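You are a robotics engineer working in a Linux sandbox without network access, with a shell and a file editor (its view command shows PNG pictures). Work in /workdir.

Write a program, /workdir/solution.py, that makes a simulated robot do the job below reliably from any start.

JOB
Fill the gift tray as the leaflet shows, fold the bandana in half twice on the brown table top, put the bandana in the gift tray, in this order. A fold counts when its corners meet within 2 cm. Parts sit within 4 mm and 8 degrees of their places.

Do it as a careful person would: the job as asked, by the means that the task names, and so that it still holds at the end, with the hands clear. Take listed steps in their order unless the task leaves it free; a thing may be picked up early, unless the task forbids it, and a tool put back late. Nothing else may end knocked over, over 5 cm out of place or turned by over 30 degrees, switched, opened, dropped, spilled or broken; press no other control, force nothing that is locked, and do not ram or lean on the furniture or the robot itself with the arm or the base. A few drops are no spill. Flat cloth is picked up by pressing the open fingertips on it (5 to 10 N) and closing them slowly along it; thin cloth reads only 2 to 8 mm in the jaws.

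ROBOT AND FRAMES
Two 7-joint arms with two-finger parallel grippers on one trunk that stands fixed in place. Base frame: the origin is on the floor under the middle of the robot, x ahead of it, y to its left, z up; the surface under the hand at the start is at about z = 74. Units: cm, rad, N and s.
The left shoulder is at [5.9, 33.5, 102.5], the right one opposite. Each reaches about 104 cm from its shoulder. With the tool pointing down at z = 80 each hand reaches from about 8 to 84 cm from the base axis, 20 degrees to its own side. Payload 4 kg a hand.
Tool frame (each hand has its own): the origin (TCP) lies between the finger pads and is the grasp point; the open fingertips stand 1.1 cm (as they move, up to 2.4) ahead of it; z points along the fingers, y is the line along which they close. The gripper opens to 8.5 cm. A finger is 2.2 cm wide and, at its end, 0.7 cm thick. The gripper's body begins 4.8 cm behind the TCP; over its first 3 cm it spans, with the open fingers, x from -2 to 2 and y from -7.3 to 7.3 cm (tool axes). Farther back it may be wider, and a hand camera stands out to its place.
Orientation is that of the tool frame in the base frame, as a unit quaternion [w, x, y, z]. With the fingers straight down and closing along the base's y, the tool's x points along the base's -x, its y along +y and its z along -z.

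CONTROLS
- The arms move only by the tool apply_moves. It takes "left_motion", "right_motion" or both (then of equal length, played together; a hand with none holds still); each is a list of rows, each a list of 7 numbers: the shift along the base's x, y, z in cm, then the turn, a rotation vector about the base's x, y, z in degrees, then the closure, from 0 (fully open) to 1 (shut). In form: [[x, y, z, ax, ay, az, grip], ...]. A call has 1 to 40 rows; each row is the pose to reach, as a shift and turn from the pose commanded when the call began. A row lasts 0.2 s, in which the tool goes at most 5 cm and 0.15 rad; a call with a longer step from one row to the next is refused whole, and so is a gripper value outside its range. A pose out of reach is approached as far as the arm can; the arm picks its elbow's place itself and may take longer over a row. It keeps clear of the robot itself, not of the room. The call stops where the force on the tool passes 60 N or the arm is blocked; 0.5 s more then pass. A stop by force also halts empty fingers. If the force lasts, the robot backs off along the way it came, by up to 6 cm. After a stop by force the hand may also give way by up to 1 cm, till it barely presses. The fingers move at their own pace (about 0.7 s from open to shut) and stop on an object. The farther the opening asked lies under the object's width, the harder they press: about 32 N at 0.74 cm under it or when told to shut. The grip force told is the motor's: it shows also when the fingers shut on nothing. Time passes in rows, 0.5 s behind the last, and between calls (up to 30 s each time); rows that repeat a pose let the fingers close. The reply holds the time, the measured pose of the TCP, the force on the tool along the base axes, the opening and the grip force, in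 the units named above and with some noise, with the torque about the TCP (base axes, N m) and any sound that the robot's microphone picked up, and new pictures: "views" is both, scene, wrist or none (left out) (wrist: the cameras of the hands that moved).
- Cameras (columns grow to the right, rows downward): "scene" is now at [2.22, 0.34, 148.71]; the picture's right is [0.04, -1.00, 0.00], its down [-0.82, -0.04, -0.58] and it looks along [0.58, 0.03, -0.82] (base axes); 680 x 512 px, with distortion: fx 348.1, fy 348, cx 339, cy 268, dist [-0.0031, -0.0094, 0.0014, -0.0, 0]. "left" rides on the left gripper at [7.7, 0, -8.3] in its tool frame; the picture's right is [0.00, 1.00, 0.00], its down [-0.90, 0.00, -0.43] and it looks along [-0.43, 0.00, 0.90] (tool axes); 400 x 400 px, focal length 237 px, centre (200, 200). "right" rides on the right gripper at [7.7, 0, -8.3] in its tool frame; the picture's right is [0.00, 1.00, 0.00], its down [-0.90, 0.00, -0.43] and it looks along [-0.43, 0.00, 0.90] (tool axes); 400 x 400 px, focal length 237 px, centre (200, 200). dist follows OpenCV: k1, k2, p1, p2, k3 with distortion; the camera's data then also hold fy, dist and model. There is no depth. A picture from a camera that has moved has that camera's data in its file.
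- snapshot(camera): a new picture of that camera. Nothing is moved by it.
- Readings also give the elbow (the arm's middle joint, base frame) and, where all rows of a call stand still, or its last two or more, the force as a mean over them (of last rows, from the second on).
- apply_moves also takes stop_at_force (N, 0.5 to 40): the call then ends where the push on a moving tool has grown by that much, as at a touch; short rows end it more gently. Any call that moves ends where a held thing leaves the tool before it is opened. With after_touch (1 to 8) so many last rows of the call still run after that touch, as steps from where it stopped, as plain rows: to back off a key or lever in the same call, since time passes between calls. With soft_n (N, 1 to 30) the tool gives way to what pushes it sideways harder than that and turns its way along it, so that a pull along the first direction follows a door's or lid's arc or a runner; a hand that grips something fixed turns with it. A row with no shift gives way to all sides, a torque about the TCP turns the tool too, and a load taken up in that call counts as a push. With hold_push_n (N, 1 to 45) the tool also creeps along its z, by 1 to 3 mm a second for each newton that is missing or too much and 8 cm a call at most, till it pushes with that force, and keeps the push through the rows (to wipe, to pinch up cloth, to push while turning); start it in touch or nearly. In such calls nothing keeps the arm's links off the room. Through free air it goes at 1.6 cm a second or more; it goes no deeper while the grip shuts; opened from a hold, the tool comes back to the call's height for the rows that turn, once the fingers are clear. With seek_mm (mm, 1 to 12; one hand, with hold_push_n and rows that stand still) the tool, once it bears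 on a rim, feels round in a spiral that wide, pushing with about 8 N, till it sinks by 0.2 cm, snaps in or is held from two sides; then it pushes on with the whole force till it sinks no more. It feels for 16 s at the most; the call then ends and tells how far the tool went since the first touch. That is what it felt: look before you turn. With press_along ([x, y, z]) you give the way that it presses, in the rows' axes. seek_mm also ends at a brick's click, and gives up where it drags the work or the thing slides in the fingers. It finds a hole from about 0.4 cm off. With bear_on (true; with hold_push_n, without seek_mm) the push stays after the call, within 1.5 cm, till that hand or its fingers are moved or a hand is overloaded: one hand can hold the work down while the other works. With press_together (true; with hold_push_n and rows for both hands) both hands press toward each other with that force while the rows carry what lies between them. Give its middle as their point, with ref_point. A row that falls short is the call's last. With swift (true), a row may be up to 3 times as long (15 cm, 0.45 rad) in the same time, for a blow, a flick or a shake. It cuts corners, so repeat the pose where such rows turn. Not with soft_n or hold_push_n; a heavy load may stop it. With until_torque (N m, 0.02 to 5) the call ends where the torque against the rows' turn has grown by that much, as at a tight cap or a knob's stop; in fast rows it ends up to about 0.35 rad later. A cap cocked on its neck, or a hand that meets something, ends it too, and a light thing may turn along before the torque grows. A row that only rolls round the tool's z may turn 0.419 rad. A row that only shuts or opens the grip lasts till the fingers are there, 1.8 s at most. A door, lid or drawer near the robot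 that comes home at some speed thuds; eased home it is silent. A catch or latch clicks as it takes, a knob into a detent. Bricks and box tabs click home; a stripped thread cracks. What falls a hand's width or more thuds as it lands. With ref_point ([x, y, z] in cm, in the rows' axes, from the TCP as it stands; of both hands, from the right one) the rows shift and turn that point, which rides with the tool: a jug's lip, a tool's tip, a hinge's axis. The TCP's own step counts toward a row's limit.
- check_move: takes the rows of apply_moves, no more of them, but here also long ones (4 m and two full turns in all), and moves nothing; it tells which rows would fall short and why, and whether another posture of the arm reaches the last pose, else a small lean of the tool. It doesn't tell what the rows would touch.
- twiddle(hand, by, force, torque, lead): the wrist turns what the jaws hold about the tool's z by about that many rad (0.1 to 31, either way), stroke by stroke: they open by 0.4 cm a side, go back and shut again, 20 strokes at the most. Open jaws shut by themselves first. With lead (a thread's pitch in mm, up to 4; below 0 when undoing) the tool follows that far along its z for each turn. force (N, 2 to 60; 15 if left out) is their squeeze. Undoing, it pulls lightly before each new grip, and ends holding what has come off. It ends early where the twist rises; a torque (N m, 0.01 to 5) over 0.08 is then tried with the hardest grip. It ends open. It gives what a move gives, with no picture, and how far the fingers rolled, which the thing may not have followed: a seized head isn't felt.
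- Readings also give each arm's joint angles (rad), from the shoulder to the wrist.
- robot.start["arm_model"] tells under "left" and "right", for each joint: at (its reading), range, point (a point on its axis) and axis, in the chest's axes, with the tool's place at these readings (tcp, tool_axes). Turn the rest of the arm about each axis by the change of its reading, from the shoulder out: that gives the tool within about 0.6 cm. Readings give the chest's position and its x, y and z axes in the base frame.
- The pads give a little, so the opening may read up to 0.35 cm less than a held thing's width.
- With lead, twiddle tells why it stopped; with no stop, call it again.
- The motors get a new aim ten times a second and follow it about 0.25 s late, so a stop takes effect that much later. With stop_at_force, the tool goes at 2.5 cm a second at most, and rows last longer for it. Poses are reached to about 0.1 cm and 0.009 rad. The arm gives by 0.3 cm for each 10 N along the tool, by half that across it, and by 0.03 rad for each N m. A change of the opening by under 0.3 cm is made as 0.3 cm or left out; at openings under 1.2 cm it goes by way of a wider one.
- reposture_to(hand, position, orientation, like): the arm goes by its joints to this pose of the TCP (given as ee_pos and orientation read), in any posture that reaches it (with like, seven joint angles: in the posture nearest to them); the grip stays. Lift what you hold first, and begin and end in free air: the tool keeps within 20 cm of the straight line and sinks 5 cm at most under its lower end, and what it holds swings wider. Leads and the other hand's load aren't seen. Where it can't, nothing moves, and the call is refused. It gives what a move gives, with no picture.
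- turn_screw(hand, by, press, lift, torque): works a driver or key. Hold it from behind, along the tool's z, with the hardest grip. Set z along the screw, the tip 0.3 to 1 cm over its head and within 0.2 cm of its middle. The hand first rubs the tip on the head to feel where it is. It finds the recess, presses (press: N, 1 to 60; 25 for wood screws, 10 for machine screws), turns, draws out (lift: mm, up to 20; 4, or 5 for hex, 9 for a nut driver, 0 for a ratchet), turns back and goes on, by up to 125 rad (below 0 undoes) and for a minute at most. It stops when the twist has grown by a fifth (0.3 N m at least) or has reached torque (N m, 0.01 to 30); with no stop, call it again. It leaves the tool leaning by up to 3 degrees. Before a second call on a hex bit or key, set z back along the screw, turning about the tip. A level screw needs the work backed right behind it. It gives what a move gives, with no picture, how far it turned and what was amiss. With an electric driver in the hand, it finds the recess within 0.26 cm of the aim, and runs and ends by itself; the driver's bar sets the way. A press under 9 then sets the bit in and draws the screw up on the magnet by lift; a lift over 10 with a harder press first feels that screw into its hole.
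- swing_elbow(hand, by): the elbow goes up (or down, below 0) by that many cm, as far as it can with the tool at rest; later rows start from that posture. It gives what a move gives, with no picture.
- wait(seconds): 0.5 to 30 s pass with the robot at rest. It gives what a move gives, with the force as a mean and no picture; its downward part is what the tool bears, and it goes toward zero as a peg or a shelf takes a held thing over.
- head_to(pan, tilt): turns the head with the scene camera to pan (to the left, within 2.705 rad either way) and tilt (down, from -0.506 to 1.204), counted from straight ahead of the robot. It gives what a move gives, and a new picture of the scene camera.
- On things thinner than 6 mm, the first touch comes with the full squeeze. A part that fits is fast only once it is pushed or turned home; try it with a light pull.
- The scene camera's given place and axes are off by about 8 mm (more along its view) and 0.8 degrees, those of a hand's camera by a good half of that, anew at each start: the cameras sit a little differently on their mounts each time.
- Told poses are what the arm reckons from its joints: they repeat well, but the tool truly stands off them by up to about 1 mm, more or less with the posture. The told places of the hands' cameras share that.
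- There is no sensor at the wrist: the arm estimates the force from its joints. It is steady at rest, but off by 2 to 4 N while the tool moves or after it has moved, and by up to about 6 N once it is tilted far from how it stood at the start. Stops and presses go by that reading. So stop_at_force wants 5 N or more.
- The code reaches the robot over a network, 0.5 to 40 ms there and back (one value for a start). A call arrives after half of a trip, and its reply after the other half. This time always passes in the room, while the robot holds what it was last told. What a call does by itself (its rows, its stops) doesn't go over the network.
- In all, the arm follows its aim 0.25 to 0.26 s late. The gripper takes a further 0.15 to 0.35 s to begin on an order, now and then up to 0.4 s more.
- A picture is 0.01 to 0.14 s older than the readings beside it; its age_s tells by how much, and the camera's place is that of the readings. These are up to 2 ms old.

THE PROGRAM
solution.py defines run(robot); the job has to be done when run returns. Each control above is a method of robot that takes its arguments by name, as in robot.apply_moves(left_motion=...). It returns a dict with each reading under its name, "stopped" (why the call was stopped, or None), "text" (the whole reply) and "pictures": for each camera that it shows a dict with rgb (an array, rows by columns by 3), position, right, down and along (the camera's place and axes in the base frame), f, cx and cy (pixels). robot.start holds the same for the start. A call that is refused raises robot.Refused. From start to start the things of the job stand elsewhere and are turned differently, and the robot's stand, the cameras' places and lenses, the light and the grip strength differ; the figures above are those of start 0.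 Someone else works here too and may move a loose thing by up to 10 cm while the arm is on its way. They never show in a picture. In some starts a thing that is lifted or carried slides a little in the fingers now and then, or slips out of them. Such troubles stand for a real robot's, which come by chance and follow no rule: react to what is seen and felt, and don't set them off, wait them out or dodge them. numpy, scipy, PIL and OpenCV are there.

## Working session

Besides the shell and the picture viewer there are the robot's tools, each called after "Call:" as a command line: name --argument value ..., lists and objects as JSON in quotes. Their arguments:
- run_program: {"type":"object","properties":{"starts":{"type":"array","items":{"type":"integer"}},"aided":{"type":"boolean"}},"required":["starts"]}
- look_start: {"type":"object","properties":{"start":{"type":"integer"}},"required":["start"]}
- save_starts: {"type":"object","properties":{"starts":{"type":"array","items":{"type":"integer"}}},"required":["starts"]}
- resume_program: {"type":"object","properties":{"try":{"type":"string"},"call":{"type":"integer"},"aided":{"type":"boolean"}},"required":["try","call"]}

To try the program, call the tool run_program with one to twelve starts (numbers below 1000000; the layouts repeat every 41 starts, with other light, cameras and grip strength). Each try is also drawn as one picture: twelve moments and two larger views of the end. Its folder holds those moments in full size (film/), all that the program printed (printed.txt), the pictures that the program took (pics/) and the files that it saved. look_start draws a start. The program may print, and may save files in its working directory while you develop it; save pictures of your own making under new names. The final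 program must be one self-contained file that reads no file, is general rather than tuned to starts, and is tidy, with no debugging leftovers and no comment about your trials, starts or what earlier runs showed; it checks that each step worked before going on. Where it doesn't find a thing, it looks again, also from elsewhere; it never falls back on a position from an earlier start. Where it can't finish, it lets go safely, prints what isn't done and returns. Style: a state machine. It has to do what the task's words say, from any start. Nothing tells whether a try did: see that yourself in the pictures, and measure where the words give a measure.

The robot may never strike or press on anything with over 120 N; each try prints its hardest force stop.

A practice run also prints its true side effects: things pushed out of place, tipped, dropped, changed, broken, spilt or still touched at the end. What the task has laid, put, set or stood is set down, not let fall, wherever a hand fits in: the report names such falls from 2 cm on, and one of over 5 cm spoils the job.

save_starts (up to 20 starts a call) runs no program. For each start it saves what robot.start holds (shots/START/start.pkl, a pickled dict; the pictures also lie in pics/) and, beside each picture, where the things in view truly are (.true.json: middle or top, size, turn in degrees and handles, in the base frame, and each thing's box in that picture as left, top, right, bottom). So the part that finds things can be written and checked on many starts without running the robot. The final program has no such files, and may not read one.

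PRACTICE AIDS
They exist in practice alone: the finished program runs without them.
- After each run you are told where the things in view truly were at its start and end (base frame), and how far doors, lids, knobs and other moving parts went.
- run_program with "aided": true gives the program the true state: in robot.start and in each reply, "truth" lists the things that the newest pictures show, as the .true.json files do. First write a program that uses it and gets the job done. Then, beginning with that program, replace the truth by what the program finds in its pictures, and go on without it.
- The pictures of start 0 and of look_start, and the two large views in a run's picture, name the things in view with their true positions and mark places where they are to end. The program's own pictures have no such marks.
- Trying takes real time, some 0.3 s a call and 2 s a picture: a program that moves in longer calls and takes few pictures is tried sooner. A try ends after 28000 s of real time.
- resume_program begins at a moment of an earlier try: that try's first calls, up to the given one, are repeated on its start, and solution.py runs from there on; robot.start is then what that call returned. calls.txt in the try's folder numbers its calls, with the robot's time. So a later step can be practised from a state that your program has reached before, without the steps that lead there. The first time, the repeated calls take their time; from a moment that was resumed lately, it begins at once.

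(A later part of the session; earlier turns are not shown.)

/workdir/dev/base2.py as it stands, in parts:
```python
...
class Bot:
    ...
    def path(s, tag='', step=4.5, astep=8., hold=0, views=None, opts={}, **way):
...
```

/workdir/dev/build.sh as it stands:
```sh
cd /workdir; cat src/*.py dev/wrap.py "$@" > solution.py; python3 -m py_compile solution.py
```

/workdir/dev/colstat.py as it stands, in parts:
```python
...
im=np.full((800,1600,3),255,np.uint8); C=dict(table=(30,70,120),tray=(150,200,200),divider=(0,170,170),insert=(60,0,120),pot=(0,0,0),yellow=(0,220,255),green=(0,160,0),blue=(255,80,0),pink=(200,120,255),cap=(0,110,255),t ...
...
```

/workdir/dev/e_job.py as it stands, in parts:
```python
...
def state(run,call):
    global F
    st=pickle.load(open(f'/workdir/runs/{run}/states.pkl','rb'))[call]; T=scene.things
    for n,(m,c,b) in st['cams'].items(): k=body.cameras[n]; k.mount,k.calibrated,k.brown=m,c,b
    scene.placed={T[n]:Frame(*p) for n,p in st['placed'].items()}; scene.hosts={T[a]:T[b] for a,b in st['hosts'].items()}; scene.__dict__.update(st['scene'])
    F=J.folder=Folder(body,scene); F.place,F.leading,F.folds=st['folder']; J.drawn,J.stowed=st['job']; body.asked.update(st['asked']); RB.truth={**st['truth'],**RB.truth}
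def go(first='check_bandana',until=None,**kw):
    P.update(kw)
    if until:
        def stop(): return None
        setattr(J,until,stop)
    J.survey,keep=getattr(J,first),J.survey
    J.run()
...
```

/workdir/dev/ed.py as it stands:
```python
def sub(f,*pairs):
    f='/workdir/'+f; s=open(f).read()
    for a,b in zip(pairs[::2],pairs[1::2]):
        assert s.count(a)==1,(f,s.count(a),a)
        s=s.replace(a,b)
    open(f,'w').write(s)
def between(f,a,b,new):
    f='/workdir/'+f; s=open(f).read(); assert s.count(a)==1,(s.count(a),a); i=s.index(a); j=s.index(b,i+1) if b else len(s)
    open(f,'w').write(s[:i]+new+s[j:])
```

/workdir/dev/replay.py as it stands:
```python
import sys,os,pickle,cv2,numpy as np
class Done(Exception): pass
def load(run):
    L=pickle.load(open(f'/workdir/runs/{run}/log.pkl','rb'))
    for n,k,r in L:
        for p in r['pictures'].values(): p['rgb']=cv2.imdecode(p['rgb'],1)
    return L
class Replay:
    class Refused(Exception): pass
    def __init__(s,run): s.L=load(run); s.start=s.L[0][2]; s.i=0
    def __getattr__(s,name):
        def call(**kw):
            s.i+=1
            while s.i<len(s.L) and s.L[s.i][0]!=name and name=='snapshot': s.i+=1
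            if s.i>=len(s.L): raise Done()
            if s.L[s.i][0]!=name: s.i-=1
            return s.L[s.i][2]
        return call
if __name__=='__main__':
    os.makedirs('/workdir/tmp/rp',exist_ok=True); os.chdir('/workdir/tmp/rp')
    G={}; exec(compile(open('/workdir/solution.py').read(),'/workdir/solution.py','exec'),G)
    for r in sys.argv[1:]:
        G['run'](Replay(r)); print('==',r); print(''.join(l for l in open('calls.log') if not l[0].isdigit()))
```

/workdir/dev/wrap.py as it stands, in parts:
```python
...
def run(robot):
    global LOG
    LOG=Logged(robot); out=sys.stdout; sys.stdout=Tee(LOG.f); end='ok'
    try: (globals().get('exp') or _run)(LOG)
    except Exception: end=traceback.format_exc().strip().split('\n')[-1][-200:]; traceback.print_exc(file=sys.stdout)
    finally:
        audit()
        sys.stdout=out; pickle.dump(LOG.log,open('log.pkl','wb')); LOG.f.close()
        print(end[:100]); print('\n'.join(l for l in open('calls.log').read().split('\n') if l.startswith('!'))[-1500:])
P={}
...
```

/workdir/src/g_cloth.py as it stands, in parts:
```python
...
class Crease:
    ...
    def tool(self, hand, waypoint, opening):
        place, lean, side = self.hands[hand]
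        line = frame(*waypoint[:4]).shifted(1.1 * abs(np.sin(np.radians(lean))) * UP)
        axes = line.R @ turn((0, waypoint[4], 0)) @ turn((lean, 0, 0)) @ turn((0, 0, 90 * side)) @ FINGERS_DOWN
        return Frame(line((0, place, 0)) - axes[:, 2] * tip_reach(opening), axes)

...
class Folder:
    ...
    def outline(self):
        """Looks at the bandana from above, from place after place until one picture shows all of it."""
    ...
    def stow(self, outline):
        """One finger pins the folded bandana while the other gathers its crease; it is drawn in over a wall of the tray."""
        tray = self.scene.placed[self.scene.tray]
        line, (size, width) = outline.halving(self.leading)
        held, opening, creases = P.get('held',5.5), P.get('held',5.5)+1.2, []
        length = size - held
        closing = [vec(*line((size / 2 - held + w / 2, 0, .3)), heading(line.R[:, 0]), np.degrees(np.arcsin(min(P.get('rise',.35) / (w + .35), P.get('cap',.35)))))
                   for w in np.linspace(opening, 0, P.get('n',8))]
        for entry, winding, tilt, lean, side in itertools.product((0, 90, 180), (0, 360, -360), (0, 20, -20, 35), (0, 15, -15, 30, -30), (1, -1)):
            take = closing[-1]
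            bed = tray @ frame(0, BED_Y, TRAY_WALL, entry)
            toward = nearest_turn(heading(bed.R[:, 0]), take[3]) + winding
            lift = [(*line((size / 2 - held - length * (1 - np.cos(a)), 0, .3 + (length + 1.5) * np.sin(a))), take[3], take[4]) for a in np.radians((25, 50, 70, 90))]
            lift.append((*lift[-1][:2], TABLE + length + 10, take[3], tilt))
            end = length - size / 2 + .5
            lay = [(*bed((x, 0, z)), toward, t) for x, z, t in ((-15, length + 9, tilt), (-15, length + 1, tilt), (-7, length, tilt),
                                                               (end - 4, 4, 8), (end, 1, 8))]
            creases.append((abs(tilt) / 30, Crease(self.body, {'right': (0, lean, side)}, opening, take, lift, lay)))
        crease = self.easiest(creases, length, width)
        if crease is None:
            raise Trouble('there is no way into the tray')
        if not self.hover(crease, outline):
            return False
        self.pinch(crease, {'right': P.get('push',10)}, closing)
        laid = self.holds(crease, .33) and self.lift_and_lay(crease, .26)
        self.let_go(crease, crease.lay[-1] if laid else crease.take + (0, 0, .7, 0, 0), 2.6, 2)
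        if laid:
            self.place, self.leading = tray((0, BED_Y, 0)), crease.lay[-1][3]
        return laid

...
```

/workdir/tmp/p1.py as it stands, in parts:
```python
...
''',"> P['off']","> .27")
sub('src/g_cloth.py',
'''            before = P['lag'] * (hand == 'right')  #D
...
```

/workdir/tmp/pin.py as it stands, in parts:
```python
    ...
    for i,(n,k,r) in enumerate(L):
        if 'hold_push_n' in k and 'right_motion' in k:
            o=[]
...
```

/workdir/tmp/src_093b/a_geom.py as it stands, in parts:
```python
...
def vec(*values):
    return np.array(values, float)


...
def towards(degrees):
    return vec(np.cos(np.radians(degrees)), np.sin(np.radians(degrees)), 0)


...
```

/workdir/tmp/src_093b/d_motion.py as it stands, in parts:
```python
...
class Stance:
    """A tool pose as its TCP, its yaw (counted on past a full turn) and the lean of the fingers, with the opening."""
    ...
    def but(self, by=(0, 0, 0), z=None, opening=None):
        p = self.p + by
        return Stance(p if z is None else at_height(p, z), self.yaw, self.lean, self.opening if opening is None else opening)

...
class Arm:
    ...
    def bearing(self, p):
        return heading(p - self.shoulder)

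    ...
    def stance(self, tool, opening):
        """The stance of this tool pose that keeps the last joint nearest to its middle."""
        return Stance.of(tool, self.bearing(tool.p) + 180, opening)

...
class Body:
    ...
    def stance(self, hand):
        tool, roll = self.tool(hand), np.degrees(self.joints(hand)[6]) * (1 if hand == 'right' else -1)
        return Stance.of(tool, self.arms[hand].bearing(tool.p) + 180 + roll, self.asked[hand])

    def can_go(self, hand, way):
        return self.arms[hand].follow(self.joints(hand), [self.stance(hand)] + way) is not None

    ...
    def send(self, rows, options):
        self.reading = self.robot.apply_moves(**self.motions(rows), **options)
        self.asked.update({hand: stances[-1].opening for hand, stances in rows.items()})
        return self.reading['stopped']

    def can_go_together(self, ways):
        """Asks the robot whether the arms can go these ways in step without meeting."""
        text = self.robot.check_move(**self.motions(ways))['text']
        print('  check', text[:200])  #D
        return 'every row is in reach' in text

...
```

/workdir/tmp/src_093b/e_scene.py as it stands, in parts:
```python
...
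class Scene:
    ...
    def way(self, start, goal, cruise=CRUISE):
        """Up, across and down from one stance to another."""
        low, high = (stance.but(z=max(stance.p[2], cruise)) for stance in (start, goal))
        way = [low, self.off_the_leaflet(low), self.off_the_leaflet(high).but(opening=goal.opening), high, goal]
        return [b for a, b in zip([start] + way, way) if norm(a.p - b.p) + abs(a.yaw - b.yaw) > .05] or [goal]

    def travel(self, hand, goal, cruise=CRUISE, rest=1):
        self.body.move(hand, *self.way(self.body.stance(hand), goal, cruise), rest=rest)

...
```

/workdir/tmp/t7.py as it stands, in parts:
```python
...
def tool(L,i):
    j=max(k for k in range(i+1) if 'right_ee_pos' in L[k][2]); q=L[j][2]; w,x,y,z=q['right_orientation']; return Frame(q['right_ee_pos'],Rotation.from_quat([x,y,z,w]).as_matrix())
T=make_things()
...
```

```bash
cd /workdir; cat >> dev/e_job.py <<'EOF'
def side(p,lean=52,hd=-45,back=17):
    """left camera watches the stow"""
    global probe,moved
    s=Stance(vec(*p),body.arms['left'].bearing(vec(*p))+180,lean*towards(hd)); s=s.but(by=-back*s.tool.R[:,2])
    scene.travel('left',s); p0,m0=probe,moved
    def probe(tag,c=0):
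        p0(tag,c)
        if tag=='hang': LOG.snapshot(camera='left')
    def moved(c=None):
        m0(c); LOG.snapshot(camera='left')
    carry=F.carry
    def carry2(crease,w,*a,**k):
        if len(w)>4 and w[0][2]<80:
            carry(crease,w[:3],*a,**k); LOG.snapshot(camera='left'); carry(crease,w[2:-1],*a,**k); LOG.snapshot(camera='left'); return carry(crease,w[-2:],*a,**k)
        carry(crease,w,*a,**k)
    F.carry=carry2
EOF
cat > tmp/t9.py <<'EOF'
import sys; sys.path.insert(0,'/workdir/dev')
from replay import *
rows=[]
for run in sys.argv[1:]:
    L=load(run); ims=[r['pictures']['left']['rgb'][:,:,::-1] for n,k,r in L if k.get('camera')=='left'][1:4]
    ims+=[r['pictures']['right']['rgb'][:,:,::-1] for n,k,r in L if k.get('camera')=='right'][-1:]
    rows.append(np.hstack(ims))
cv2.imwrite('/workdir/tmp/m.png',np.vstack(rows))
EOF
cat > tmp/e1.py <<'EOF'
import sys; sys.path.insert(0,'dev')
from ed import *
sub('src/g_cloth.py',
"P.get('held',5.5)+1.2, []","P.get('held',5.5)+P.get('out',1.2), []",
"end = length - size / 2 + .5","end = length - size / 2 + P.get('end',1.4)",
)
EOF
python3 tmp/e1.py; sh dev/build.sh dev/e_job.py; cat > tmp/queue.txt <<'EOF'
state('093_start55',228); F.outline(); o=F.outline(); side((62,8,78),hd=-20); F.outline=lambda f=F.outline,L=[o]: L.pop() if L else f(); go(until='smooth_bandana')
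state('093_start55',228); F.outline(); o=F.outline(); side((62,8,78),hd=-20); F.outline=lambda f=F.outline,L=[o]: L.pop() if L else f(); go(until='smooth_bandana',held=5.5,out=-.2,push=20,rise=0)
EOF
```

```text
(no output)
```

Call:
resume_program --try "093_start55" --call 228 --aided true

```text
start 55: the program ran to its end; ended at 437 s after 9 calls; force stops 0; side effects: none; picture: runs/098_start55/film.png
truly, at the start (base frame, cm): gift tray middle [70.1, -54.0, 75.5], turned 91.0 degrees; divider bar middle [89.7, -17.2, 75.8], turned -89.0 degrees; velvet insert middle [72.8, -19.7, 77.3], turned -94.0 degrees; yellow miniature middle [51.4, -33.8, 76.5], turned -14.0 degrees; green miniature middle [69.7, -33.4, 76.5], turned 41.0 degrees; blue miniature middle [59.4, -13.3, 76.5], turned -1.0 degrees; pink miniature middle [63.3, -4.5, 76.5], turned 94.0 degrees; hand cream pot middle [62.8, -37.4, 75.6], turned -79.0 degrees; gold scarf ring middle [61.5, -29.9, 74.7], turned -162.0 degrees; silver scarf ring middle [60.5, -21.1, 74.7], turned 87.0 degrees; bandana middle [71.7, 18.8, 74.2], its own corners [[55.3, 34.8, 74.2], [55.2, 3.0, 74.1], [87.8, 2.0, 74.3], [88.4, 35.0, 74.1]], 94% lying open; brown table top top [85.5, -13.0, 74.0], turned -90.0 degrees; gift tray top [73.9, -53.9, 74.4], turned 91.0 degrees
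truly, at the end (base frame, cm): gift tray middle [69.6, -54.4, 75.5], turned 91.0 degrees; divider bar middle [62.8, -54.6, 76.2], turned -89.0 degrees; velvet insert middle [58.7, -54.6, 77.7], turned 91.0 degrees; yellow miniature middle [58.9, -62.8, 79.1], turned -89.0 degrees; green miniature middle [58.8, -59.8, 79.1], turned -89.0 degrees; blue miniature middle [58.7, -56.6, 79.1], turned -89.0 degrees; pink miniature middle [58.6, -53.5, 79.1], turned 91.0 degrees; hand cream pot middle [58.5, -49.9, 78.2], turned -77.0 degrees; gold scarf ring middle [58.5, -46.3, 78.9], turned -170.0 degrees; silver scarf ring middle [58.5, -46.3, 80.4], turned 79.0 degrees; bandana middle [62.9, 13.8, 74.4], its own corners [[70.6, 22.1, 74.2], [70.8, 21.8, 74.1], [71.4, 20.8, 74.1], [71.1, 21.9, 74.6]], 25% lying open; brown table top top [85.5, -13.0, 74.0], turned -90.0 degrees; gift tray top [73.4, -54.3, 74.4], turned 91.0 degrees
<run_path>.Trouble: the left hand was stopped: the arm fell short
! job state('093_start55',228); F.outline(); o=F.outline(); side((62,8,78),hd=-20); F.outline=lambda f=F.outline,L=[o]: L.pop() if L else f(); go(until='smooth_bandana')
! END divider -0.08 -0.13 -0.00 insert -0.01 0.04 -0.00 | cloth 1.5 at 68.3 9.4 top 76.0 real 21
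```

```bash
cd /workdir; cat > tmp/e1.py <<'EOF'
import sys; sys.path.insert(0,'dev')
from ed import *
between('dev/e_job.py',"def side(","    def probe(",'''def side(p,back=17):
    """left camera watches the stow"""
    global probe,moved
    for lean,hd in ((62,-30),(55,-35),(62,-45),(50,-45),(55,-55),(45,-60)):
        s=Stance(vec(*p),hd+180,lean*towards(hd)); s=s.but(by=-back*s.tool.R[:,2])
        if body.can_go('left',scene.way(body.stance('left'),s)) and body.can_go_together({'left':scene.way(body.stance('left'),s)}): break
    print('! side',lean,hd); scene.travel('left',s); p0,m0=probe,moved
''')
EOF
python3 tmp/e1.py; cat >> dev/e_job.py <<'EOF'
def st(run,call,watch=None,**kw):
    state(run,call)
    if watch:
        o=F.outline(); side(watch); F.outline=lambda f=F.outline,L=[o]: L.pop() if L else f()
    go(until='smooth_bandana',**kw)
EOF
sh dev/build.sh dev/e_job.py; cat > tmp/queue.txt <<'EOF'
st('093_start55',228,(62,8,78))
st('093_start55',228,(62,8,78),held=5.5,out=-.2,push=20,rise=0)
EOF
```

```text
(no output)
```

Call:
resume_program --try "093_start55" --call 228 --aided true

```text
start 55: the program ran to its end; ended at 472 s after 31 calls; force stops 0; side effects: none; picture: runs/099_start55/film.png
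truly, at the start (base frame, cm): gift tray middle [70.1, -54.0, 75.5], turned 91.0 degrees; divider bar middle [89.7, -17.2, 75.8], turned -89.0 degrees; velvet insert middle [72.8, -19.7, 77.3], turned -94.0 degrees; yellow miniature middle [51.4, -33.8, 76.5], turned -14.0 degrees; green miniature middle [69.7, -33.4, 76.5], turned 41.0 degrees; blue miniature middle [59.4, -13.3, 76.5], turned -1.0 degrees; pink miniature middle [63.3, -4.5, 76.5], turned 94.0 degrees; hand cream pot middle [62.8, -37.4, 75.6], turned -79.0 degrees; gold scarf ring middle [61.5, -29.9, 74.7], turned -162.0 degrees; silver scarf ring middle [60.5, -21.1, 74.7], turned 87.0 degrees; bandana middle [71.7, 18.8, 74.2], its own corners [[55.3, 34.8, 74.2], [55.2, 3.0, 74.1], [87.8, 2.0, 74.3], [88.4, 35.0, 74.1]], 94% lying open; brown table top top [85.5, -13.0, 74.0], turned -90.0 degrees; gift tray top [73.9, -53.9, 74.4], turned 91.0 degrees
truly, at the end (base frame, cm): gift tray middle [69.6, -54.4, 75.5], turned 91.0 degrees; divider bar middle [62.8, -54.6, 76.2], turned -89.0 degrees; velvet insert middle [58.7, -54.6, 77.7], turned 91.0 degrees; yellow miniature middle [58.9, -62.8, 79.1], turned -89.0 degrees; blue miniature middle [58.7, -56.6, 79.1], turned -89.0 degrees; pink miniature middle [58.6, -53.5, 79.1], turned 91.0 degrees; hand cream pot middle [58.5, -49.9, 78.2], turned -77.0 degrees; gold scarf ring middle [58.5, -46.3, 78.9], turned -170.0 degrees; silver scarf ring middle [58.5, -46.3, 80.4], turned 79.0 degrees; bandana middle [74.1, -54.7, 74.9], its own corners [[82.4, -61.6, 74.8], [82.5, -62.8, 74.6], [83.0, -62.6, 74.5], [82.4, -61.5, 75.1]], 26% lying open; brown table top top [85.5, -13.0, 74.0], turned -90.0 degrees; gift tray top [73.4, -54.3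, 74.4], turned 91.0 degrees
ok
! job st('093_start55',228,(62,8,78))
! side 50 -45
! seen2 1.5 al 0.5 0.2 -0.9 0.2 sd 0.4 0.2 -0.4 -0.1 top 76.0
! crease 3.9 [ 0 15  1] [ 62.77  10.32 -90.29] [  69.18  -54.53 -178.7 ]
! pinch at -11.8 -11.5 -10.5 -11.6 in -1.5 -2.0 -1.9 -1.4 tilt -19.12 w 0.4
! hang 3.4 al 0.2 -0.5 -0.7 0.9 sd -0.1 -0.5 0.8 -0.1 z 1.0 -0.4 -1.6 1.2 top 97.2 0.4
! laid 1.4 al -0.1 -0.2 0.4 -0.1 sd 0.6 -0.7 -0.5 0.6 top 78.5 0.4
! seen2 1.4 al -0.2 -0.1 0.4 -0.2 sd 0.5 -0.7 -0.5 0.6 top 77.4
! END divider -0.08 -0.13 -0.00 insert -0.01 0.04 -0.00 | cloth 1.4 at -0.4 -0.6 top 77.4 real 194
```

```bash
cd /workdir; cat > tmp/t9.py <<'EOF'
import sys; sys.path.insert(0,'/workdir/dev')
from replay import *
rows=[]
for run in sys.argv[1:]:
    L=load(run); ims=[r['pictures']['left']['rgb'][:,:,::-1] for n,k,r in L if k.get('camera')=='left'][:4]
    rows.append(np.hstack([cv2.resize(im[20:330,45:355],(450,450),interpolation=cv2.INTER_CUBIC) for im in ims]))
cv2.imwrite('/workdir/tmp/m.png',np.vstack(rows))
EOF
python3 tmp/t9.py 099_start55
```

```text
(no output)
```

View /workdir/tmp/m.png

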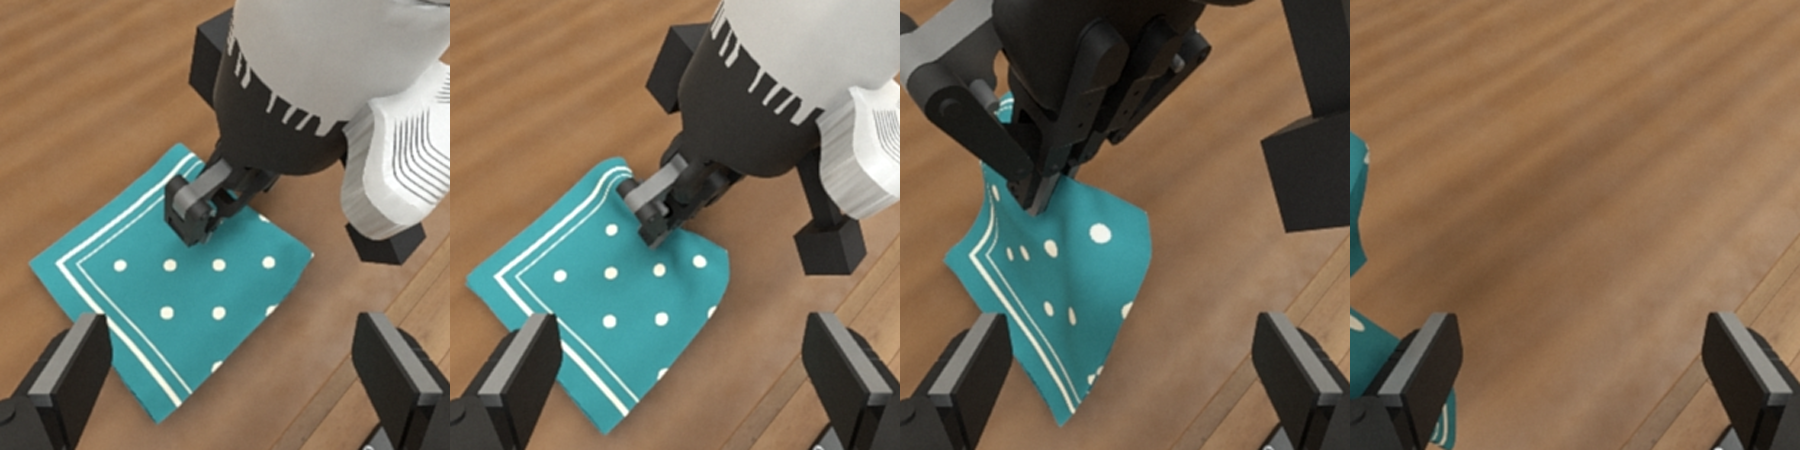

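```bash
cd /workdir; cat > tmp/queue.txt <<'EOF'
st('093_start55',228,(62,8,78),held=5.5,out=-.2,push=20,rise=0)
st('093_start55',228,(62,8,78),held=5.5,out=1.2,push=15,rise=0,n=12)
EOF
```

```text
(no output)
```

Call:
resume_program --try "093_start55" --call 228 --aided true

```text
start 55: the program ran to its end; ended at 510 s after 52 calls; force stops 0; side effects: none; picture: runs/100_start55/film.png
truly, at the start (base frame, cm): gift tray middle [70.1, -54.0, 75.5], turned 91.0 degrees; divider bar middle [89.7, -17.2, 75.8], turned -89.0 degrees; velvet insert middle [72.8, -19.7, 77.3], turned -94.0 degrees; yellow miniature middle [51.4, -33.8, 76.5], turned -14.0 degrees; green miniature middle [69.7, -33.4, 76.5], turned 41.0 degrees; blue miniature middle [59.4, -13.3, 76.5], turned -1.0 degrees; pink miniature middle [63.3, -4.5, 76.5], turned 94.0 degrees; hand cream pot middle [62.8, -37.4, 75.6], turned -79.0 degrees; gold scarf ring middle [61.5, -29.9, 74.7], turned -162.0 degrees; silver scarf ring middle [60.5, -21.1, 74.7], turned 87.0 degrees; bandana middle [71.7, 18.8, 74.2], its own corners [[55.3, 34.8, 74.2], [55.2, 3.0, 74.1], [87.8, 2.0, 74.3], [88.4, 35.0, 74.1]], 94% lying open; brown table top top [85.5, -13.0, 74.0], turned -90.0 degrees; gift tray top [73.9, -53.9, 74.4], turned 91.0 degrees
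truly, at the end (base frame, cm): gift tray middle [69.6, -54.4, 75.5], turned 91.0 degrees; divider bar middle [62.8, -54.6, 76.2], turned -89.0 degrees; velvet insert middle [58.7, -54.6, 77.7], turned 91.0 degrees; yellow miniature middle [58.9, -62.8, 79.1], turned -89.0 degrees; green miniature middle [58.8, -59.8, 79.1], turned -89.0 degrees; blue miniature middle [58.7, -56.6, 79.1], turned -89.0 degrees; pink miniature middle [58.6, -53.5, 79.1], turned 91.0 degrees; hand cream pot middle [58.5, -49.9, 78.2], turned -77.0 degrees; gold scarf ring middle [58.5, -46.3, 78.9], turned -170.0 degrees; silver scarf ring middle [58.5, -46.3, 80.4], turned 79.0 degrees; bandana middle [73.0, -54.5, 75.0], its own corners [[79.2, -45.2, 74.8], [79.7, -45.3, 74.6], [79.9, -45.4, 74.5], [79.4, -45.4, 75.1]], 24% lying open; brown table top top [85.5, -13.0, 74.0], turned -90.0 degrees; gift tray top [73.4, -54.3, 74.4], turned 91.0 degrees
ok
! job st('093_start55',228,(62,8,78),held=5.5,out=-.2,push=20,rise=0)
! side 50 -45
! seen2 1.5 al 0.5 0.2 -0.9 0.2 sd 0.4 0.2 -0.4 -0.1 top 76.0
! crease 6.8 [ 0 30  1] [ 62.79  10.32 -90.38] [  69.17  -54.53 -178.7 ]
! pinch at -11.8 -11.5 -10.5 -11.6 in -0.0 -0.0 0.1 -0.0 tilt -0.11 w 0.47
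! stow_bandana None the bandana could not be carried on: the arm fell short
! seen2 1.5 al 0.5 0.2 -0.9 0.3 sd 0.3 0.0 -0.4 0.0 top 76.7
! crease 4.6 [ 0 30 -1] [ 62.75  10.66 -92.36] [ 73.62 -58.77 -88.67]
! pinch at -11.8 -11.5 -10.5 -11.6 in 0.1 0.2 0.4 0.1 tilt 0.20 w 0.65
! hang 2.3 al 0.3 -0.2 -0.6 0.4 sd -0.1 -0.3 0.8 -0.4 z 0.2 -0.1 -0.9 0.7 top 97.7 0.61
! laid 0.9 al 0.2 -0.1 -0.2 0.0 sd 0.4 -0.2 -0.4 0.2 top 78.6 0.65
! seen2 0.8 al 0.1 0.0 -0.1 -0.1 sd 0.3 -0.2 -0.3 0.2 top 77.7
! END divider -0.08 -0.13 -0.00 insert -0.01 0.04 -0.00 | cloth 0.8 at -0.2 0.5 top 77.7 real 317
```

Call:
resume_program --try "093_start55" --call 228 --aided true

```text
start 55: the program ran to its end; ended at 508 s after 50 calls; force stops 0; side effects: none; picture: runs/101_start55/film.png
truly, at the start (base frame, cm): gift tray middle [70.1, -54.0, 75.5], turned 91.0 degrees; divider bar middle [89.7, -17.2, 75.8], turned -89.0 degrees; velvet insert middle [72.8, -19.7, 77.3], turned -94.0 degrees; yellow miniature middle [51.4, -33.8, 76.5], turned -14.0 degrees; green miniature middle [69.7, -33.4, 76.5], turned 41.0 degrees; blue miniature middle [59.4, -13.3, 76.5], turned -1.0 degrees; pink miniature middle [63.3, -4.5, 76.5], turned 94.0 degrees; hand cream pot middle [62.8, -37.4, 75.6], turned -79.0 degrees; gold scarf ring middle [61.5, -29.9, 74.7], turned -162.0 degrees; silver scarf ring middle [60.5, -21.1, 74.7], turned 87.0 degrees; bandana middle [71.7, 18.8, 74.2], its own corners [[55.3, 34.8, 74.2], [55.2, 3.0, 74.1], [87.8, 2.0, 74.3], [88.4, 35.0, 74.1]], 94% lying open; brown table top top [85.5, -13.0, 74.0], turned -90.0 degrees; gift tray top [73.9, -53.9, 74.4], turned 91.0 degrees
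truly, at the end (base frame, cm): gift tray middle [69.6, -54.4, 75.5], turned 91.0 degrees; divider bar middle [62.8, -54.6, 76.2], turned -89.0 degrees; velvet insert middle [58.7, -54.6, 77.7], turned 91.0 degrees; yellow miniature middle [58.9, -62.8, 79.1], turned -89.0 degrees; green miniature middle [58.8, -59.8, 79.1], turned -89.0 degrees; blue miniature middle [58.7, -56.6, 79.1], turned -89.0 degrees; pink miniature middle [58.6, -53.5, 79.1], turned 91.0 degrees; hand cream pot middle [58.5, -49.9, 78.2], turned -77.0 degrees; gold scarf ring middle [58.5, -46.3, 78.9], turned -170.0 degrees; silver scarf ring middle [58.5, -46.3, 80.4], turned 79.0 degrees; bandana middle [73.7, -54.1, 75.0], its own corners [[80.4, -45.2, 74.8], [81.3, -45.5, 74.6], [81.4, -45.9, 74.5], [80.8, -45.5, 75.0]], 25% lying open; brown table top top [85.5, -13.0, 74.0], turned -90.0 degrees; gift tray top [73.4, -54.3, 74.4], turned 91.0 degrees
ok
! job st('093_start55',228,(62,8,78),held=5.5,out=1.2,push=15,rise=0,n=12)
! side 50 -45
! seen2 1.5 al 0.5 0.2 -0.9 0.2 sd 0.4 0.2 -0.4 -0.1 top 76.0
! crease 6.8 [ 0 30  1] [ 62.77  10.32 -90.25] [  69.17  -54.53 -178.7 ]
! pinch at -11.8 -11.5 -10.5 -11.6 in -0.4 -0.3 -0.2 -0.4 tilt -0.38 w 0.58
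! stow_bandana None the bandana could not be carried on: the arm fell short
! seen2 1.6 al 0.5 0.2 -0.8 0.2 sd 0.4 0.1 -0.5 -0.0 top 77.0
! crease 4.6 [ 0 30 -1] [ 63.05  10.94 -90.41] [ 73.61 -58.71 -88.7 ]
! pinch at -11.8 -11.5 -10.5 -11.5 in -0.1 -0.1 0.1 -0.1 tilt 0.08 w 0.47
! hang 1.9 al 0.5 -0.1 -1.1 0.6 sd 0.5 -0.5 0.0 -0.1 z -0.1 -0.1 -0.4 0.5 top 98.1 0.47
! laid 1.3 al 0.3 -0.0 -0.4 0.1 sd 0.6 -0.3 -0.4 0.2 top 79.1 0.47
! seen2 1.3 al 0.3 0.0 -0.4 0.0 sd 0.6 -0.3 -0.4 0.2 top 77.6
! END divider -0.08 -0.13 -0.00 insert -0.01 0.04 -0.00 | cloth 1.3 at 0.2 -0.2 top 77.6 real 320
```

```bash
cd /workdir; cat > tmp/t9.py <<'EOF'
import sys,re; sys.path.insert(0,'/workdir/dev')
from replay import *
ims=[]
for run in sys.argv[1:]:
    L=load(run); last=None
    for i,(n,k,r) in enumerate(L):
        if n=='apply_moves' and 'right_motion' in k and len(k['right_motion'])>=14 and k['right_motion'][0][6]<.45 and k['right_motion'][-1][6]==1 and r['right_ee_pos'][2]<79:
            im=[x[2]['pictures']['right']['rgb'][:,:,::-1] for x in L[i+1:i+3] if x[1].get('camera')=='right'][0].copy()
            cv2.putText(im,f"{run} {r['right_gripper_width']}",(5,20),0,.6,(255,255,255),2); ims.append(cv2.resize(im,(330,330)))
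while len(ims)%5: ims.append(0*ims[0])
cv2.imwrite('/workdir/tmp/m.png',np.vstack([np.hstack(ims[i:i+5]) for i in range(0,len(ims),5)]))
EOF
python3 tmp/t9.py 094_start55 095_start55 096_start55 097_start55 099_start55 100_start55 101_start55 093_start57; grep -B6 'carried on' runs/100_start55/calls.log | head -8 | cut -c1-170
```

```text
12 snaps t0.0 r27 camera=left 
13 apply t443.5 r50  r[16] [61.54 10.36 77.16] F[0.6, -3.0, -5.3] w0.47 g22.7 q[ 1.1 -0.7 -0.2] 
14 snaps t0.0 r52 camera=right 
! pinch at -11.8 -11.5 -10.5 -11.6 in -0.0 -0.0 0.1 -0.0 tilt -0.11 w 0.47
15 snaps t0.0 r54 camera=left 
16 apply t445.4 r68  r[4] [61.8  10.05 78.96] F[6.1, -6.6, -27.1] w0.43 g37.8 q[ 1.2 -0.7 -0.3] 
stow_bandana: the bandana could not be carried on: the arm fell short
! stow_bandana None the bandana could not be carried on: the arm fell short
```

View /workdir/tmp/m.png

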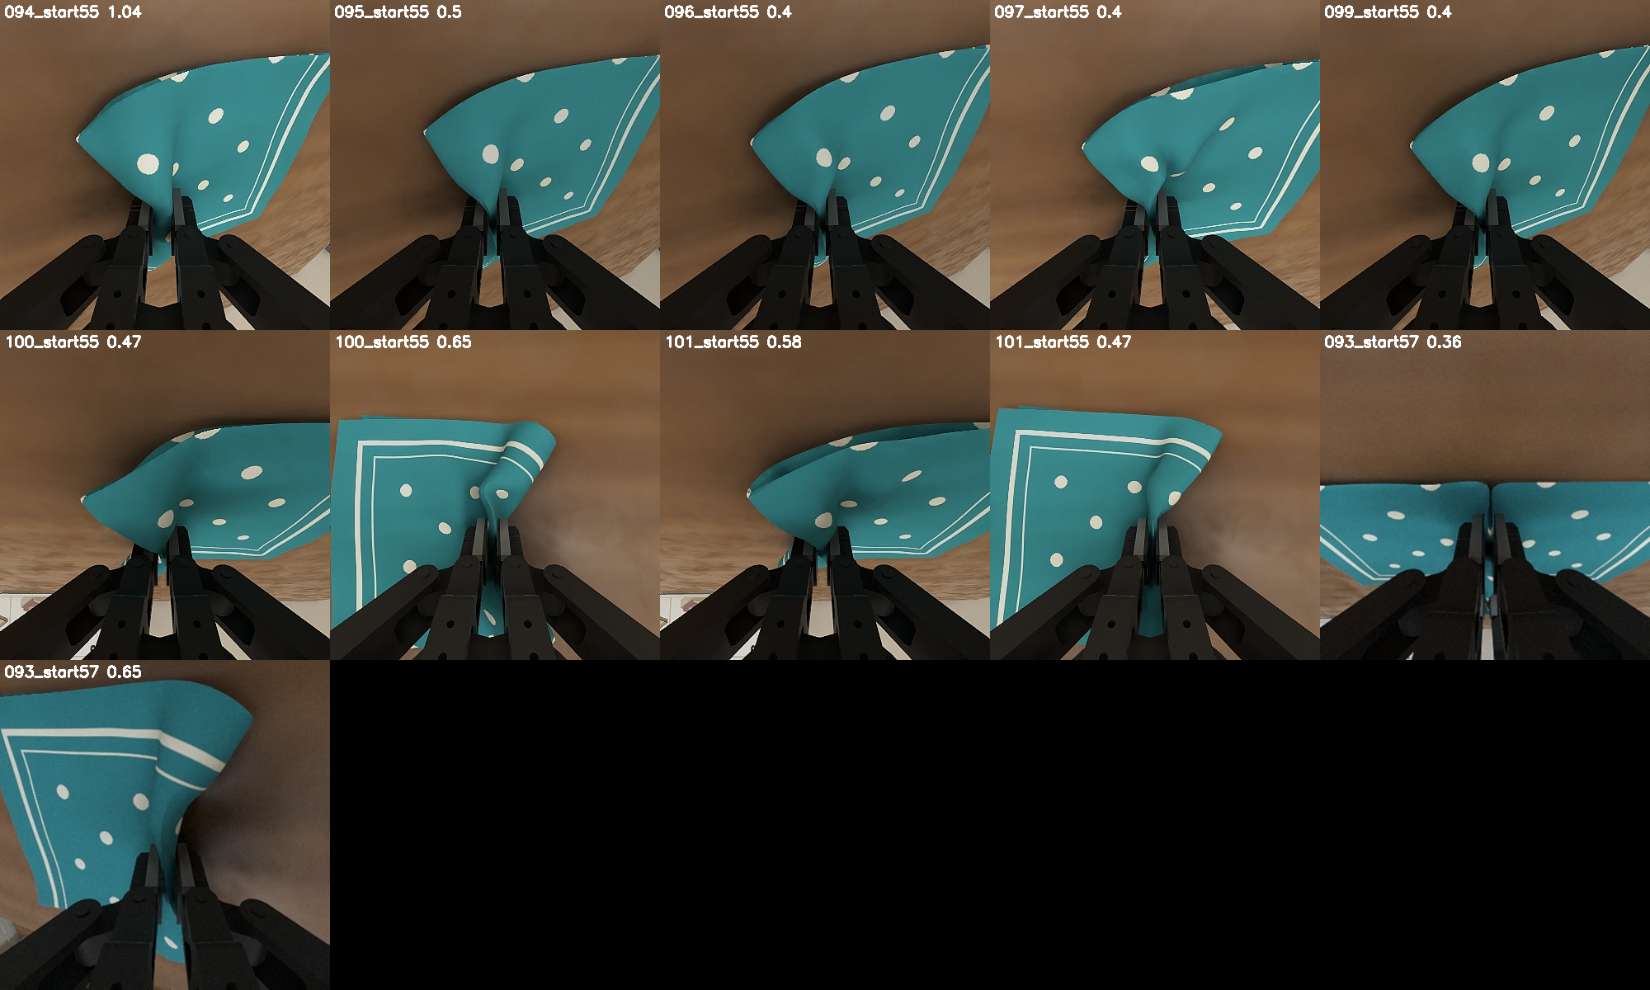

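```bash
cd /workdir; cat > tmp/queue.txt <<'EOF'
st('093_start55',228,held=5.5,out=-.2,push=20,rise=0)
st('093_start55',228,held=5.5,out=-.8,push=20,rise=0)
st('093_start55',228,held=4.5,out=-.2,push=20,rise=0)
st('093_start55',228,held=4.5,out=1.2,push=20,rise=0)
st('093_start55',228,held=6.5,out=-.2,push=20,rise=0)
EOF
sed -i "s/  print(end\[:100\]); print(/  print(end[:100]); print(/" dev/wrap.py
```

```text
(no output)
```

Call:
resume_program --try "093_start55" --call 228 --aided true

```text
start 55: the program ran to its end; ended at 466 s after 22 calls; force stops 0; side effects: none; picture: runs/102_start55/film.png
truly, at the start (base frame, cm): gift tray middle [70.1, -54.0, 75.5], turned 91.0 degrees; divider bar middle [89.7, -17.2, 75.8], turned -89.0 degrees; velvet insert middle [72.8, -19.7, 77.3], turned -94.0 degrees; yellow miniature middle [51.4, -33.8, 76.5], turned -14.0 degrees; green miniature middle [69.7, -33.4, 76.5], turned 41.0 degrees; blue miniature middle [59.4, -13.3, 76.5], turned -1.0 degrees; pink miniature middle [63.3, -4.5, 76.5], turned 94.0 degrees; hand cream pot middle [62.8, -37.4, 75.6], turned -79.0 degrees; gold scarf ring middle [61.5, -29.9, 74.7], turned -162.0 degrees; silver scarf ring middle [60.5, -21.1, 74.7], turned 87.0 degrees; bandana middle [71.7, 18.8, 74.2], its own corners [[55.3, 34.8, 74.2], [55.2, 3.0, 74.1], [87.8, 2.0, 74.3], [88.4, 35.0, 74.1]], 94% lying open; brown table top top [85.5, -13.0, 74.0], turned -90.0 degrees; gift tray top [73.9, -53.9, 74.4], turned 91.0 degrees
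truly, at the end (base frame, cm): gift tray middle [69.6, -54.4, 75.5], turned 91.0 degrees; divider bar middle [62.8, -54.6, 76.2], turned -89.0 degrees; velvet insert middle [58.7, -54.6, 77.7], turned 91.0 degrees; yellow miniature middle [58.9, -62.8, 79.1], turned -89.0 degrees; blue miniature middle [58.7, -56.6, 79.1], turned -89.0 degrees; pink miniature middle [58.6, -53.5, 79.1], turned 91.0 degrees; hand cream pot middle [58.5, -49.9, 78.2], turned -77.0 degrees; gold scarf ring middle [58.5, -46.3, 78.9], turned -170.0 degrees; silver scarf ring middle [58.5, -46.3, 80.4], turned 79.0 degrees; bandana middle [73.8, -54.7, 74.9], its own corners [[81.8, -62.6, 74.6], [81.7, -62.8, 74.5], [82.6, -61.4, 74.5], [81.7, -62.9, 74.9]], 24% lying open; brown table top top [85.5, -13.0, 74.0], turned -90.0 degrees; gift tray top [73.4, -54.3, 74.4], turned 91.0 degrees
ok
! job st('093_start55',228,held=5.5,out=-.2,push=20,rise=0)
! seen2 1.5 al 0.5 0.2 -0.9 0.2 sd 0.4 0.2 -0.4 -0.1 top 76.0
! crease 6.8 [ 0 30  1] [ 62.77  10.33 -90.22] [  69.18  -54.53 -178.7 ]
! pinch at -11.8 -11.5 -10.5 -11.6 in -0.6 -0.5 -0.4 -0.6 tilt 0.23 w 0.47
! hang 3.0 al -0.3 -0.6 0.9 0.0 sd -0.4 -0.6 1.6 -0.6 z 0.4 -0.0 -1.0 0.8 top 97.0 0.43
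! laid 1.8 al -0.2 -0.3 0.7 -0.3 sd -0.2 -0.3 1.0 -0.4 top 78.0 0.43
! seen2 1.8 al -0.2 -0.3 0.7 -0.3 sd -0.2 -0.4 1.0 -0.5 top 77.4
! END divider -0.08 -0.13 -0.00 insert -0.01 0.04 -0.00 | cloth 1.8 at -0.4 -0.3 top 77.4 real 164
```

Call:
resume_program --try "093_start55" --call 228 --aided true

```text
start 55: the program ran to its end; ended at 465 s after 22 calls; force stops 0; side effects: none; picture: runs/103_start55/film.png
truly, at the start (base frame, cm): gift tray middle [70.1, -54.0, 75.5], turned 91.0 degrees; divider bar middle [89.7, -17.2, 75.8], turned -89.0 degrees; velvet insert middle [72.8, -19.7, 77.3], turned -94.0 degrees; yellow miniature middle [51.4, -33.8, 76.5], turned -14.0 degrees; green miniature middle [69.7, -33.4, 76.5], turned 41.0 degrees; blue miniature middle [59.4, -13.3, 76.5], turned -1.0 degrees; pink miniature middle [63.3, -4.5, 76.5], turned 94.0 degrees; hand cream pot middle [62.8, -37.4, 75.6], turned -79.0 degrees; gold scarf ring middle [61.5, -29.9, 74.7], turned -162.0 degrees; silver scarf ring middle [60.5, -21.1, 74.7], turned 87.0 degrees; bandana middle [71.7, 18.8, 74.2], its own corners [[55.3, 34.8, 74.2], [55.2, 3.0, 74.1], [87.8, 2.0, 74.3], [88.4, 35.0, 74.1]], 94% lying open; brown table top top [85.5, -13.0, 74.0], turned -90.0 degrees; gift tray top [73.9, -53.9, 74.4], turned 91.0 degrees
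truly, at the end (base frame, cm): gift tray middle [69.6, -54.4, 75.5], turned 91.0 degrees; divider bar middle [62.8, -54.6, 76.2], turned -89.0 degrees; velvet insert middle [58.7, -54.6, 77.7], turned 91.0 degrees; yellow miniature middle [58.9, -62.8, 79.1], turned -89.0 degrees; blue miniature middle [58.7, -56.6, 79.1], turned -89.0 degrees; pink miniature middle [58.6, -53.5, 79.1], turned 91.0 degrees; hand cream pot middle [58.5, -49.9, 78.2], turned -77.0 degrees; gold scarf ring middle [58.5, -46.3, 78.9], turned -170.0 degrees; silver scarf ring middle [58.5, -46.3, 80.4], turned 79.0 degrees; bandana middle [73.6, -54.2, 75.0], its own corners [[81.6, -62.2, 74.6], [82.3, -61.6, 74.5], [82.6, -60.5, 74.5], [80.5, -62.9, 74.8]], 25% lying open; brown table top top [85.5, -13.0, 74.0], turned -90.0 degrees; gift tray top [73.4, -54.3, 74.4], turned 91.0 degrees
ok
! job st('093_start55',228,held=5.5,out=-.8,push=20,rise=0)
! seen2 1.5 al 0.5 0.2 -0.9 0.2 sd 0.4 0.2 -0.4 -0.1 top 76.0
! crease 6.8 [ 0 30  1] [ 62.77  10.33 -90.22] [  69.18  -54.53 -178.7 ]
! pinch at -11.8 -11.5 -10.5 -11.6 in -0.2 -0.3 -0.2 0.4 tilt 0.20 w 0.65
! hang 6.2 al 1.4 -1.2 -1.7 1.5 sd -0.9 -0.1 2.1 -1.1 z 0.7 -0.7 -2.1 2.0 top 96.8 0.58
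! laid 3.3 al -0.2 0.5 1.0 -1.3 sd -0.4 0.2 1.3 -1.1 top 78.5 0.58
! seen2 3.2 al -0.2 0.6 0.9 -1.3 sd -0.4 0.2 1.3 -1.1 top 77.3
! END divider -0.08 -0.13 -0.00 insert -0.01 0.04 -0.00 | cloth 3.2 at 0.1 -0.1 top 77.3 real 164
```

Call:
resume_program --try "093_start55" --call 228 --aided true

```text
start 55: the program ran to its end; ended at 468 s after 24 calls; force stops 0; side effects: none; picture: runs/104_start55/film.png
truly, at the start (base frame, cm): gift tray middle [70.1, -54.0, 75.5], turned 91.0 degrees; divider bar middle [89.7, -17.2, 75.8], turned -89.0 degrees; velvet insert middle [72.8, -19.7, 77.3], turned -94.0 degrees; yellow miniature middle [51.4, -33.8, 76.5], turned -14.0 degrees; green miniature middle [69.7, -33.4, 76.5], turned 41.0 degrees; blue miniature middle [59.4, -13.3, 76.5], turned -1.0 degrees; pink miniature middle [63.3, -4.5, 76.5], turned 94.0 degrees; hand cream pot middle [62.8, -37.4, 75.6], turned -79.0 degrees; gold scarf ring middle [61.5, -29.9, 74.7], turned -162.0 degrees; silver scarf ring middle [60.5, -21.1, 74.7], turned 87.0 degrees; bandana middle [71.7, 18.8, 74.2], its own corners [[55.3, 34.8, 74.2], [55.2, 3.0, 74.1], [87.8, 2.0, 74.3], [88.4, 35.0, 74.1]], 94% lying open; brown table top top [85.5, -13.0, 74.0], turned -90.0 degrees; gift tray top [73.9, -53.9, 74.4], turned 91.0 degrees
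truly, at the end (base frame, cm): gift tray middle [69.6, -54.4, 75.5], turned 91.0 degrees; divider bar middle [62.8, -54.6, 76.2], turned -89.0 degrees; velvet insert middle [58.7, -54.6, 77.7], turned 91.0 degrees; yellow miniature middle [58.9, -62.8, 79.1], turned -89.0 degrees; green miniature middle [58.8, -59.8, 79.1], turned -89.0 degrees; blue miniature middle [58.7, -56.6, 79.1], turned -89.0 degrees; pink miniature middle [58.6, -53.5, 79.1], turned 91.0 degrees; hand cream pot middle [58.5, -49.9, 78.2], turned -77.0 degrees; gold scarf ring middle [58.5, -46.3, 78.9], turned -170.0 degrees; silver scarf ring middle [58.5, -46.3, 80.4], turned 79.0 degrees; bandana middle [73.2, -54.0, 74.9], its own corners [[82.6, -60.1, 74.7], [82.7, -60.1, 74.5], [82.4, -60.3, 74.5], [82.3, -60.7, 75.0]], 25% lying open; brown table top top [85.5, -13.0, 74.0], turned -90.0 degrees; gift tray top [73.4, -54.3, 74.4], turned 91.0 degrees
ok
! job st('093_start55',228,held=4.5,out=-.2,push=20,rise=0)
! seen2 1.5 al 0.5 0.2 -0.9 0.2 sd 0.4 0.2 -0.4 -0.1 top 76.0
! crease 6.9 [ 0 30  1] [ 62.78   9.32 -90.35] [  68.17  -54.55 -178.7 ]
! pinch at -12.8 -12.5 -11.5 -12.6 in -0.2 -0.2 -0.1 -0.1 tilt 0.00 w 0.47
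! hang 2.8 al 0.1 0.6 -0.3 -0.3 sd 0.0 0.6 0.5 -1.2 z 0.4 -0.6 -1.0 1.2 top 98.4 0.43
! laid 0.9 al 0.2 0.3 -0.1 -0.3 sd 0.1 0.2 0.0 -0.4 top 78.4 0.43
! seen2 0.9 al 0.1 0.2 -0.1 -0.2 sd 0.2 0.2 0.0 -0.4 top 77.2
! END divider -0.08 -0.13 -0.00 insert -0.01 0.04 -0.00 | cloth 0.9 at 0.3 0.3 top 77.2 real 180
```

Call:
resume_program --try "093_start55" --call 228 --aided true

```text
start 55: the program ran to its end; ended at 466 s after 22 calls; force stops 0; side effects: none; picture: runs/105_start55/film.png
truly, at the start (base frame, cm): gift tray middle [70.1, -54.0, 75.5], turned 91.0 degrees; divider bar middle [89.7, -17.2, 75.8], turned -89.0 degrees; velvet insert middle [72.8, -19.7, 77.3], turned -94.0 degrees; yellow miniature middle [51.4, -33.8, 76.5], turned -14.0 degrees; green miniature middle [69.7, -33.4, 76.5], turned 41.0 degrees; blue miniature middle [59.4, -13.3, 76.5], turned -1.0 degrees; pink miniature middle [63.3, -4.5, 76.5], turned 94.0 degrees; hand cream pot middle [62.8, -37.4, 75.6], turned -79.0 degrees; gold scarf ring middle [61.5, -29.9, 74.7], turned -162.0 degrees; silver scarf ring middle [60.5, -21.1, 74.7], turned 87.0 degrees; bandana middle [71.7, 18.8, 74.2], its own corners [[55.3, 34.8, 74.2], [55.2, 3.0, 74.1], [87.8, 2.0, 74.3], [88.4, 35.0, 74.1]], 94% lying open; brown table top top [85.5, -13.0, 74.0], turned -90.0 degrees; gift tray top [73.9, -53.9, 74.4], turned 91.0 degrees
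truly, at the end (base frame, cm): gift tray middle [69.6, -54.4, 75.5], turned 91.0 degrees; divider bar middle [62.8, -54.6, 76.2], turned -89.0 degrees; velvet insert middle [58.7, -54.6, 77.7], turned 91.0 degrees; yellow miniature middle [58.9, -62.8, 79.1], turned -89.0 degrees; blue miniature middle [58.7, -56.6, 79.1], turned -89.0 degrees; pink miniature middle [58.6, -53.5, 79.1], turned 91.0 degrees; hand cream pot middle [58.5, -49.9, 78.2], turned -77.0 degrees; gold scarf ring middle [58.5, -46.3, 78.9], turned -170.0 degrees; silver scarf ring middle [58.5, -46.3, 80.4], turned 79.0 degrees; bandana middle [73.5, -53.9, 75.0], its own corners [[83.0, -59.5, 74.8], [82.5, -60.6, 74.7], [82.6, -60.8, 74.5], [82.6, -60.2, 75.0]], 25% lying open; brown table top top [85.5, -13.0, 74.0], turned -90.0 degrees; gift tray top [73.4, -54.3, 74.4], turned 91.0 degrees
ok
! job st('093_start55',228,held=4.5,out=1.2,push=20,rise=0)
! seen2 1.5 al 0.5 0.2 -0.9 0.2 sd 0.4 0.2 -0.4 -0.1 top 76.0
! crease 6.9 [ 0 30  1] [ 62.73   9.34 -90.34] [  68.18  -54.55 -178.7 ]
! pinch at -12.8 -12.5 -11.5 -12.6 in -1.0 -1.1 -1.1 -1.1 tilt 0.09 w 0.43
! hang 3.9 al 0.7 -0.6 -1.7 1.6 sd 0.7 -0.2 -0.4 -0.1 z 0.2 -0.0 -1.0 1.0 top 98.3 0.4
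! laid 1.5 al 0.3 -0.2 -0.0 -0.1 sd 0.8 -0.3 -0.6 0.1 top 78.2 0.4
! seen2 1.4 al 0.3 -0.2 -0.1 -0.1 sd 0.8 -0.3 -0.5 0.1 top 77.3
! END divider -0.08 -0.13 -0.00 insert -0.01 0.04 -0.00 | cloth 1.4 at 0.4 -0.0 top 77.3 real 157
```

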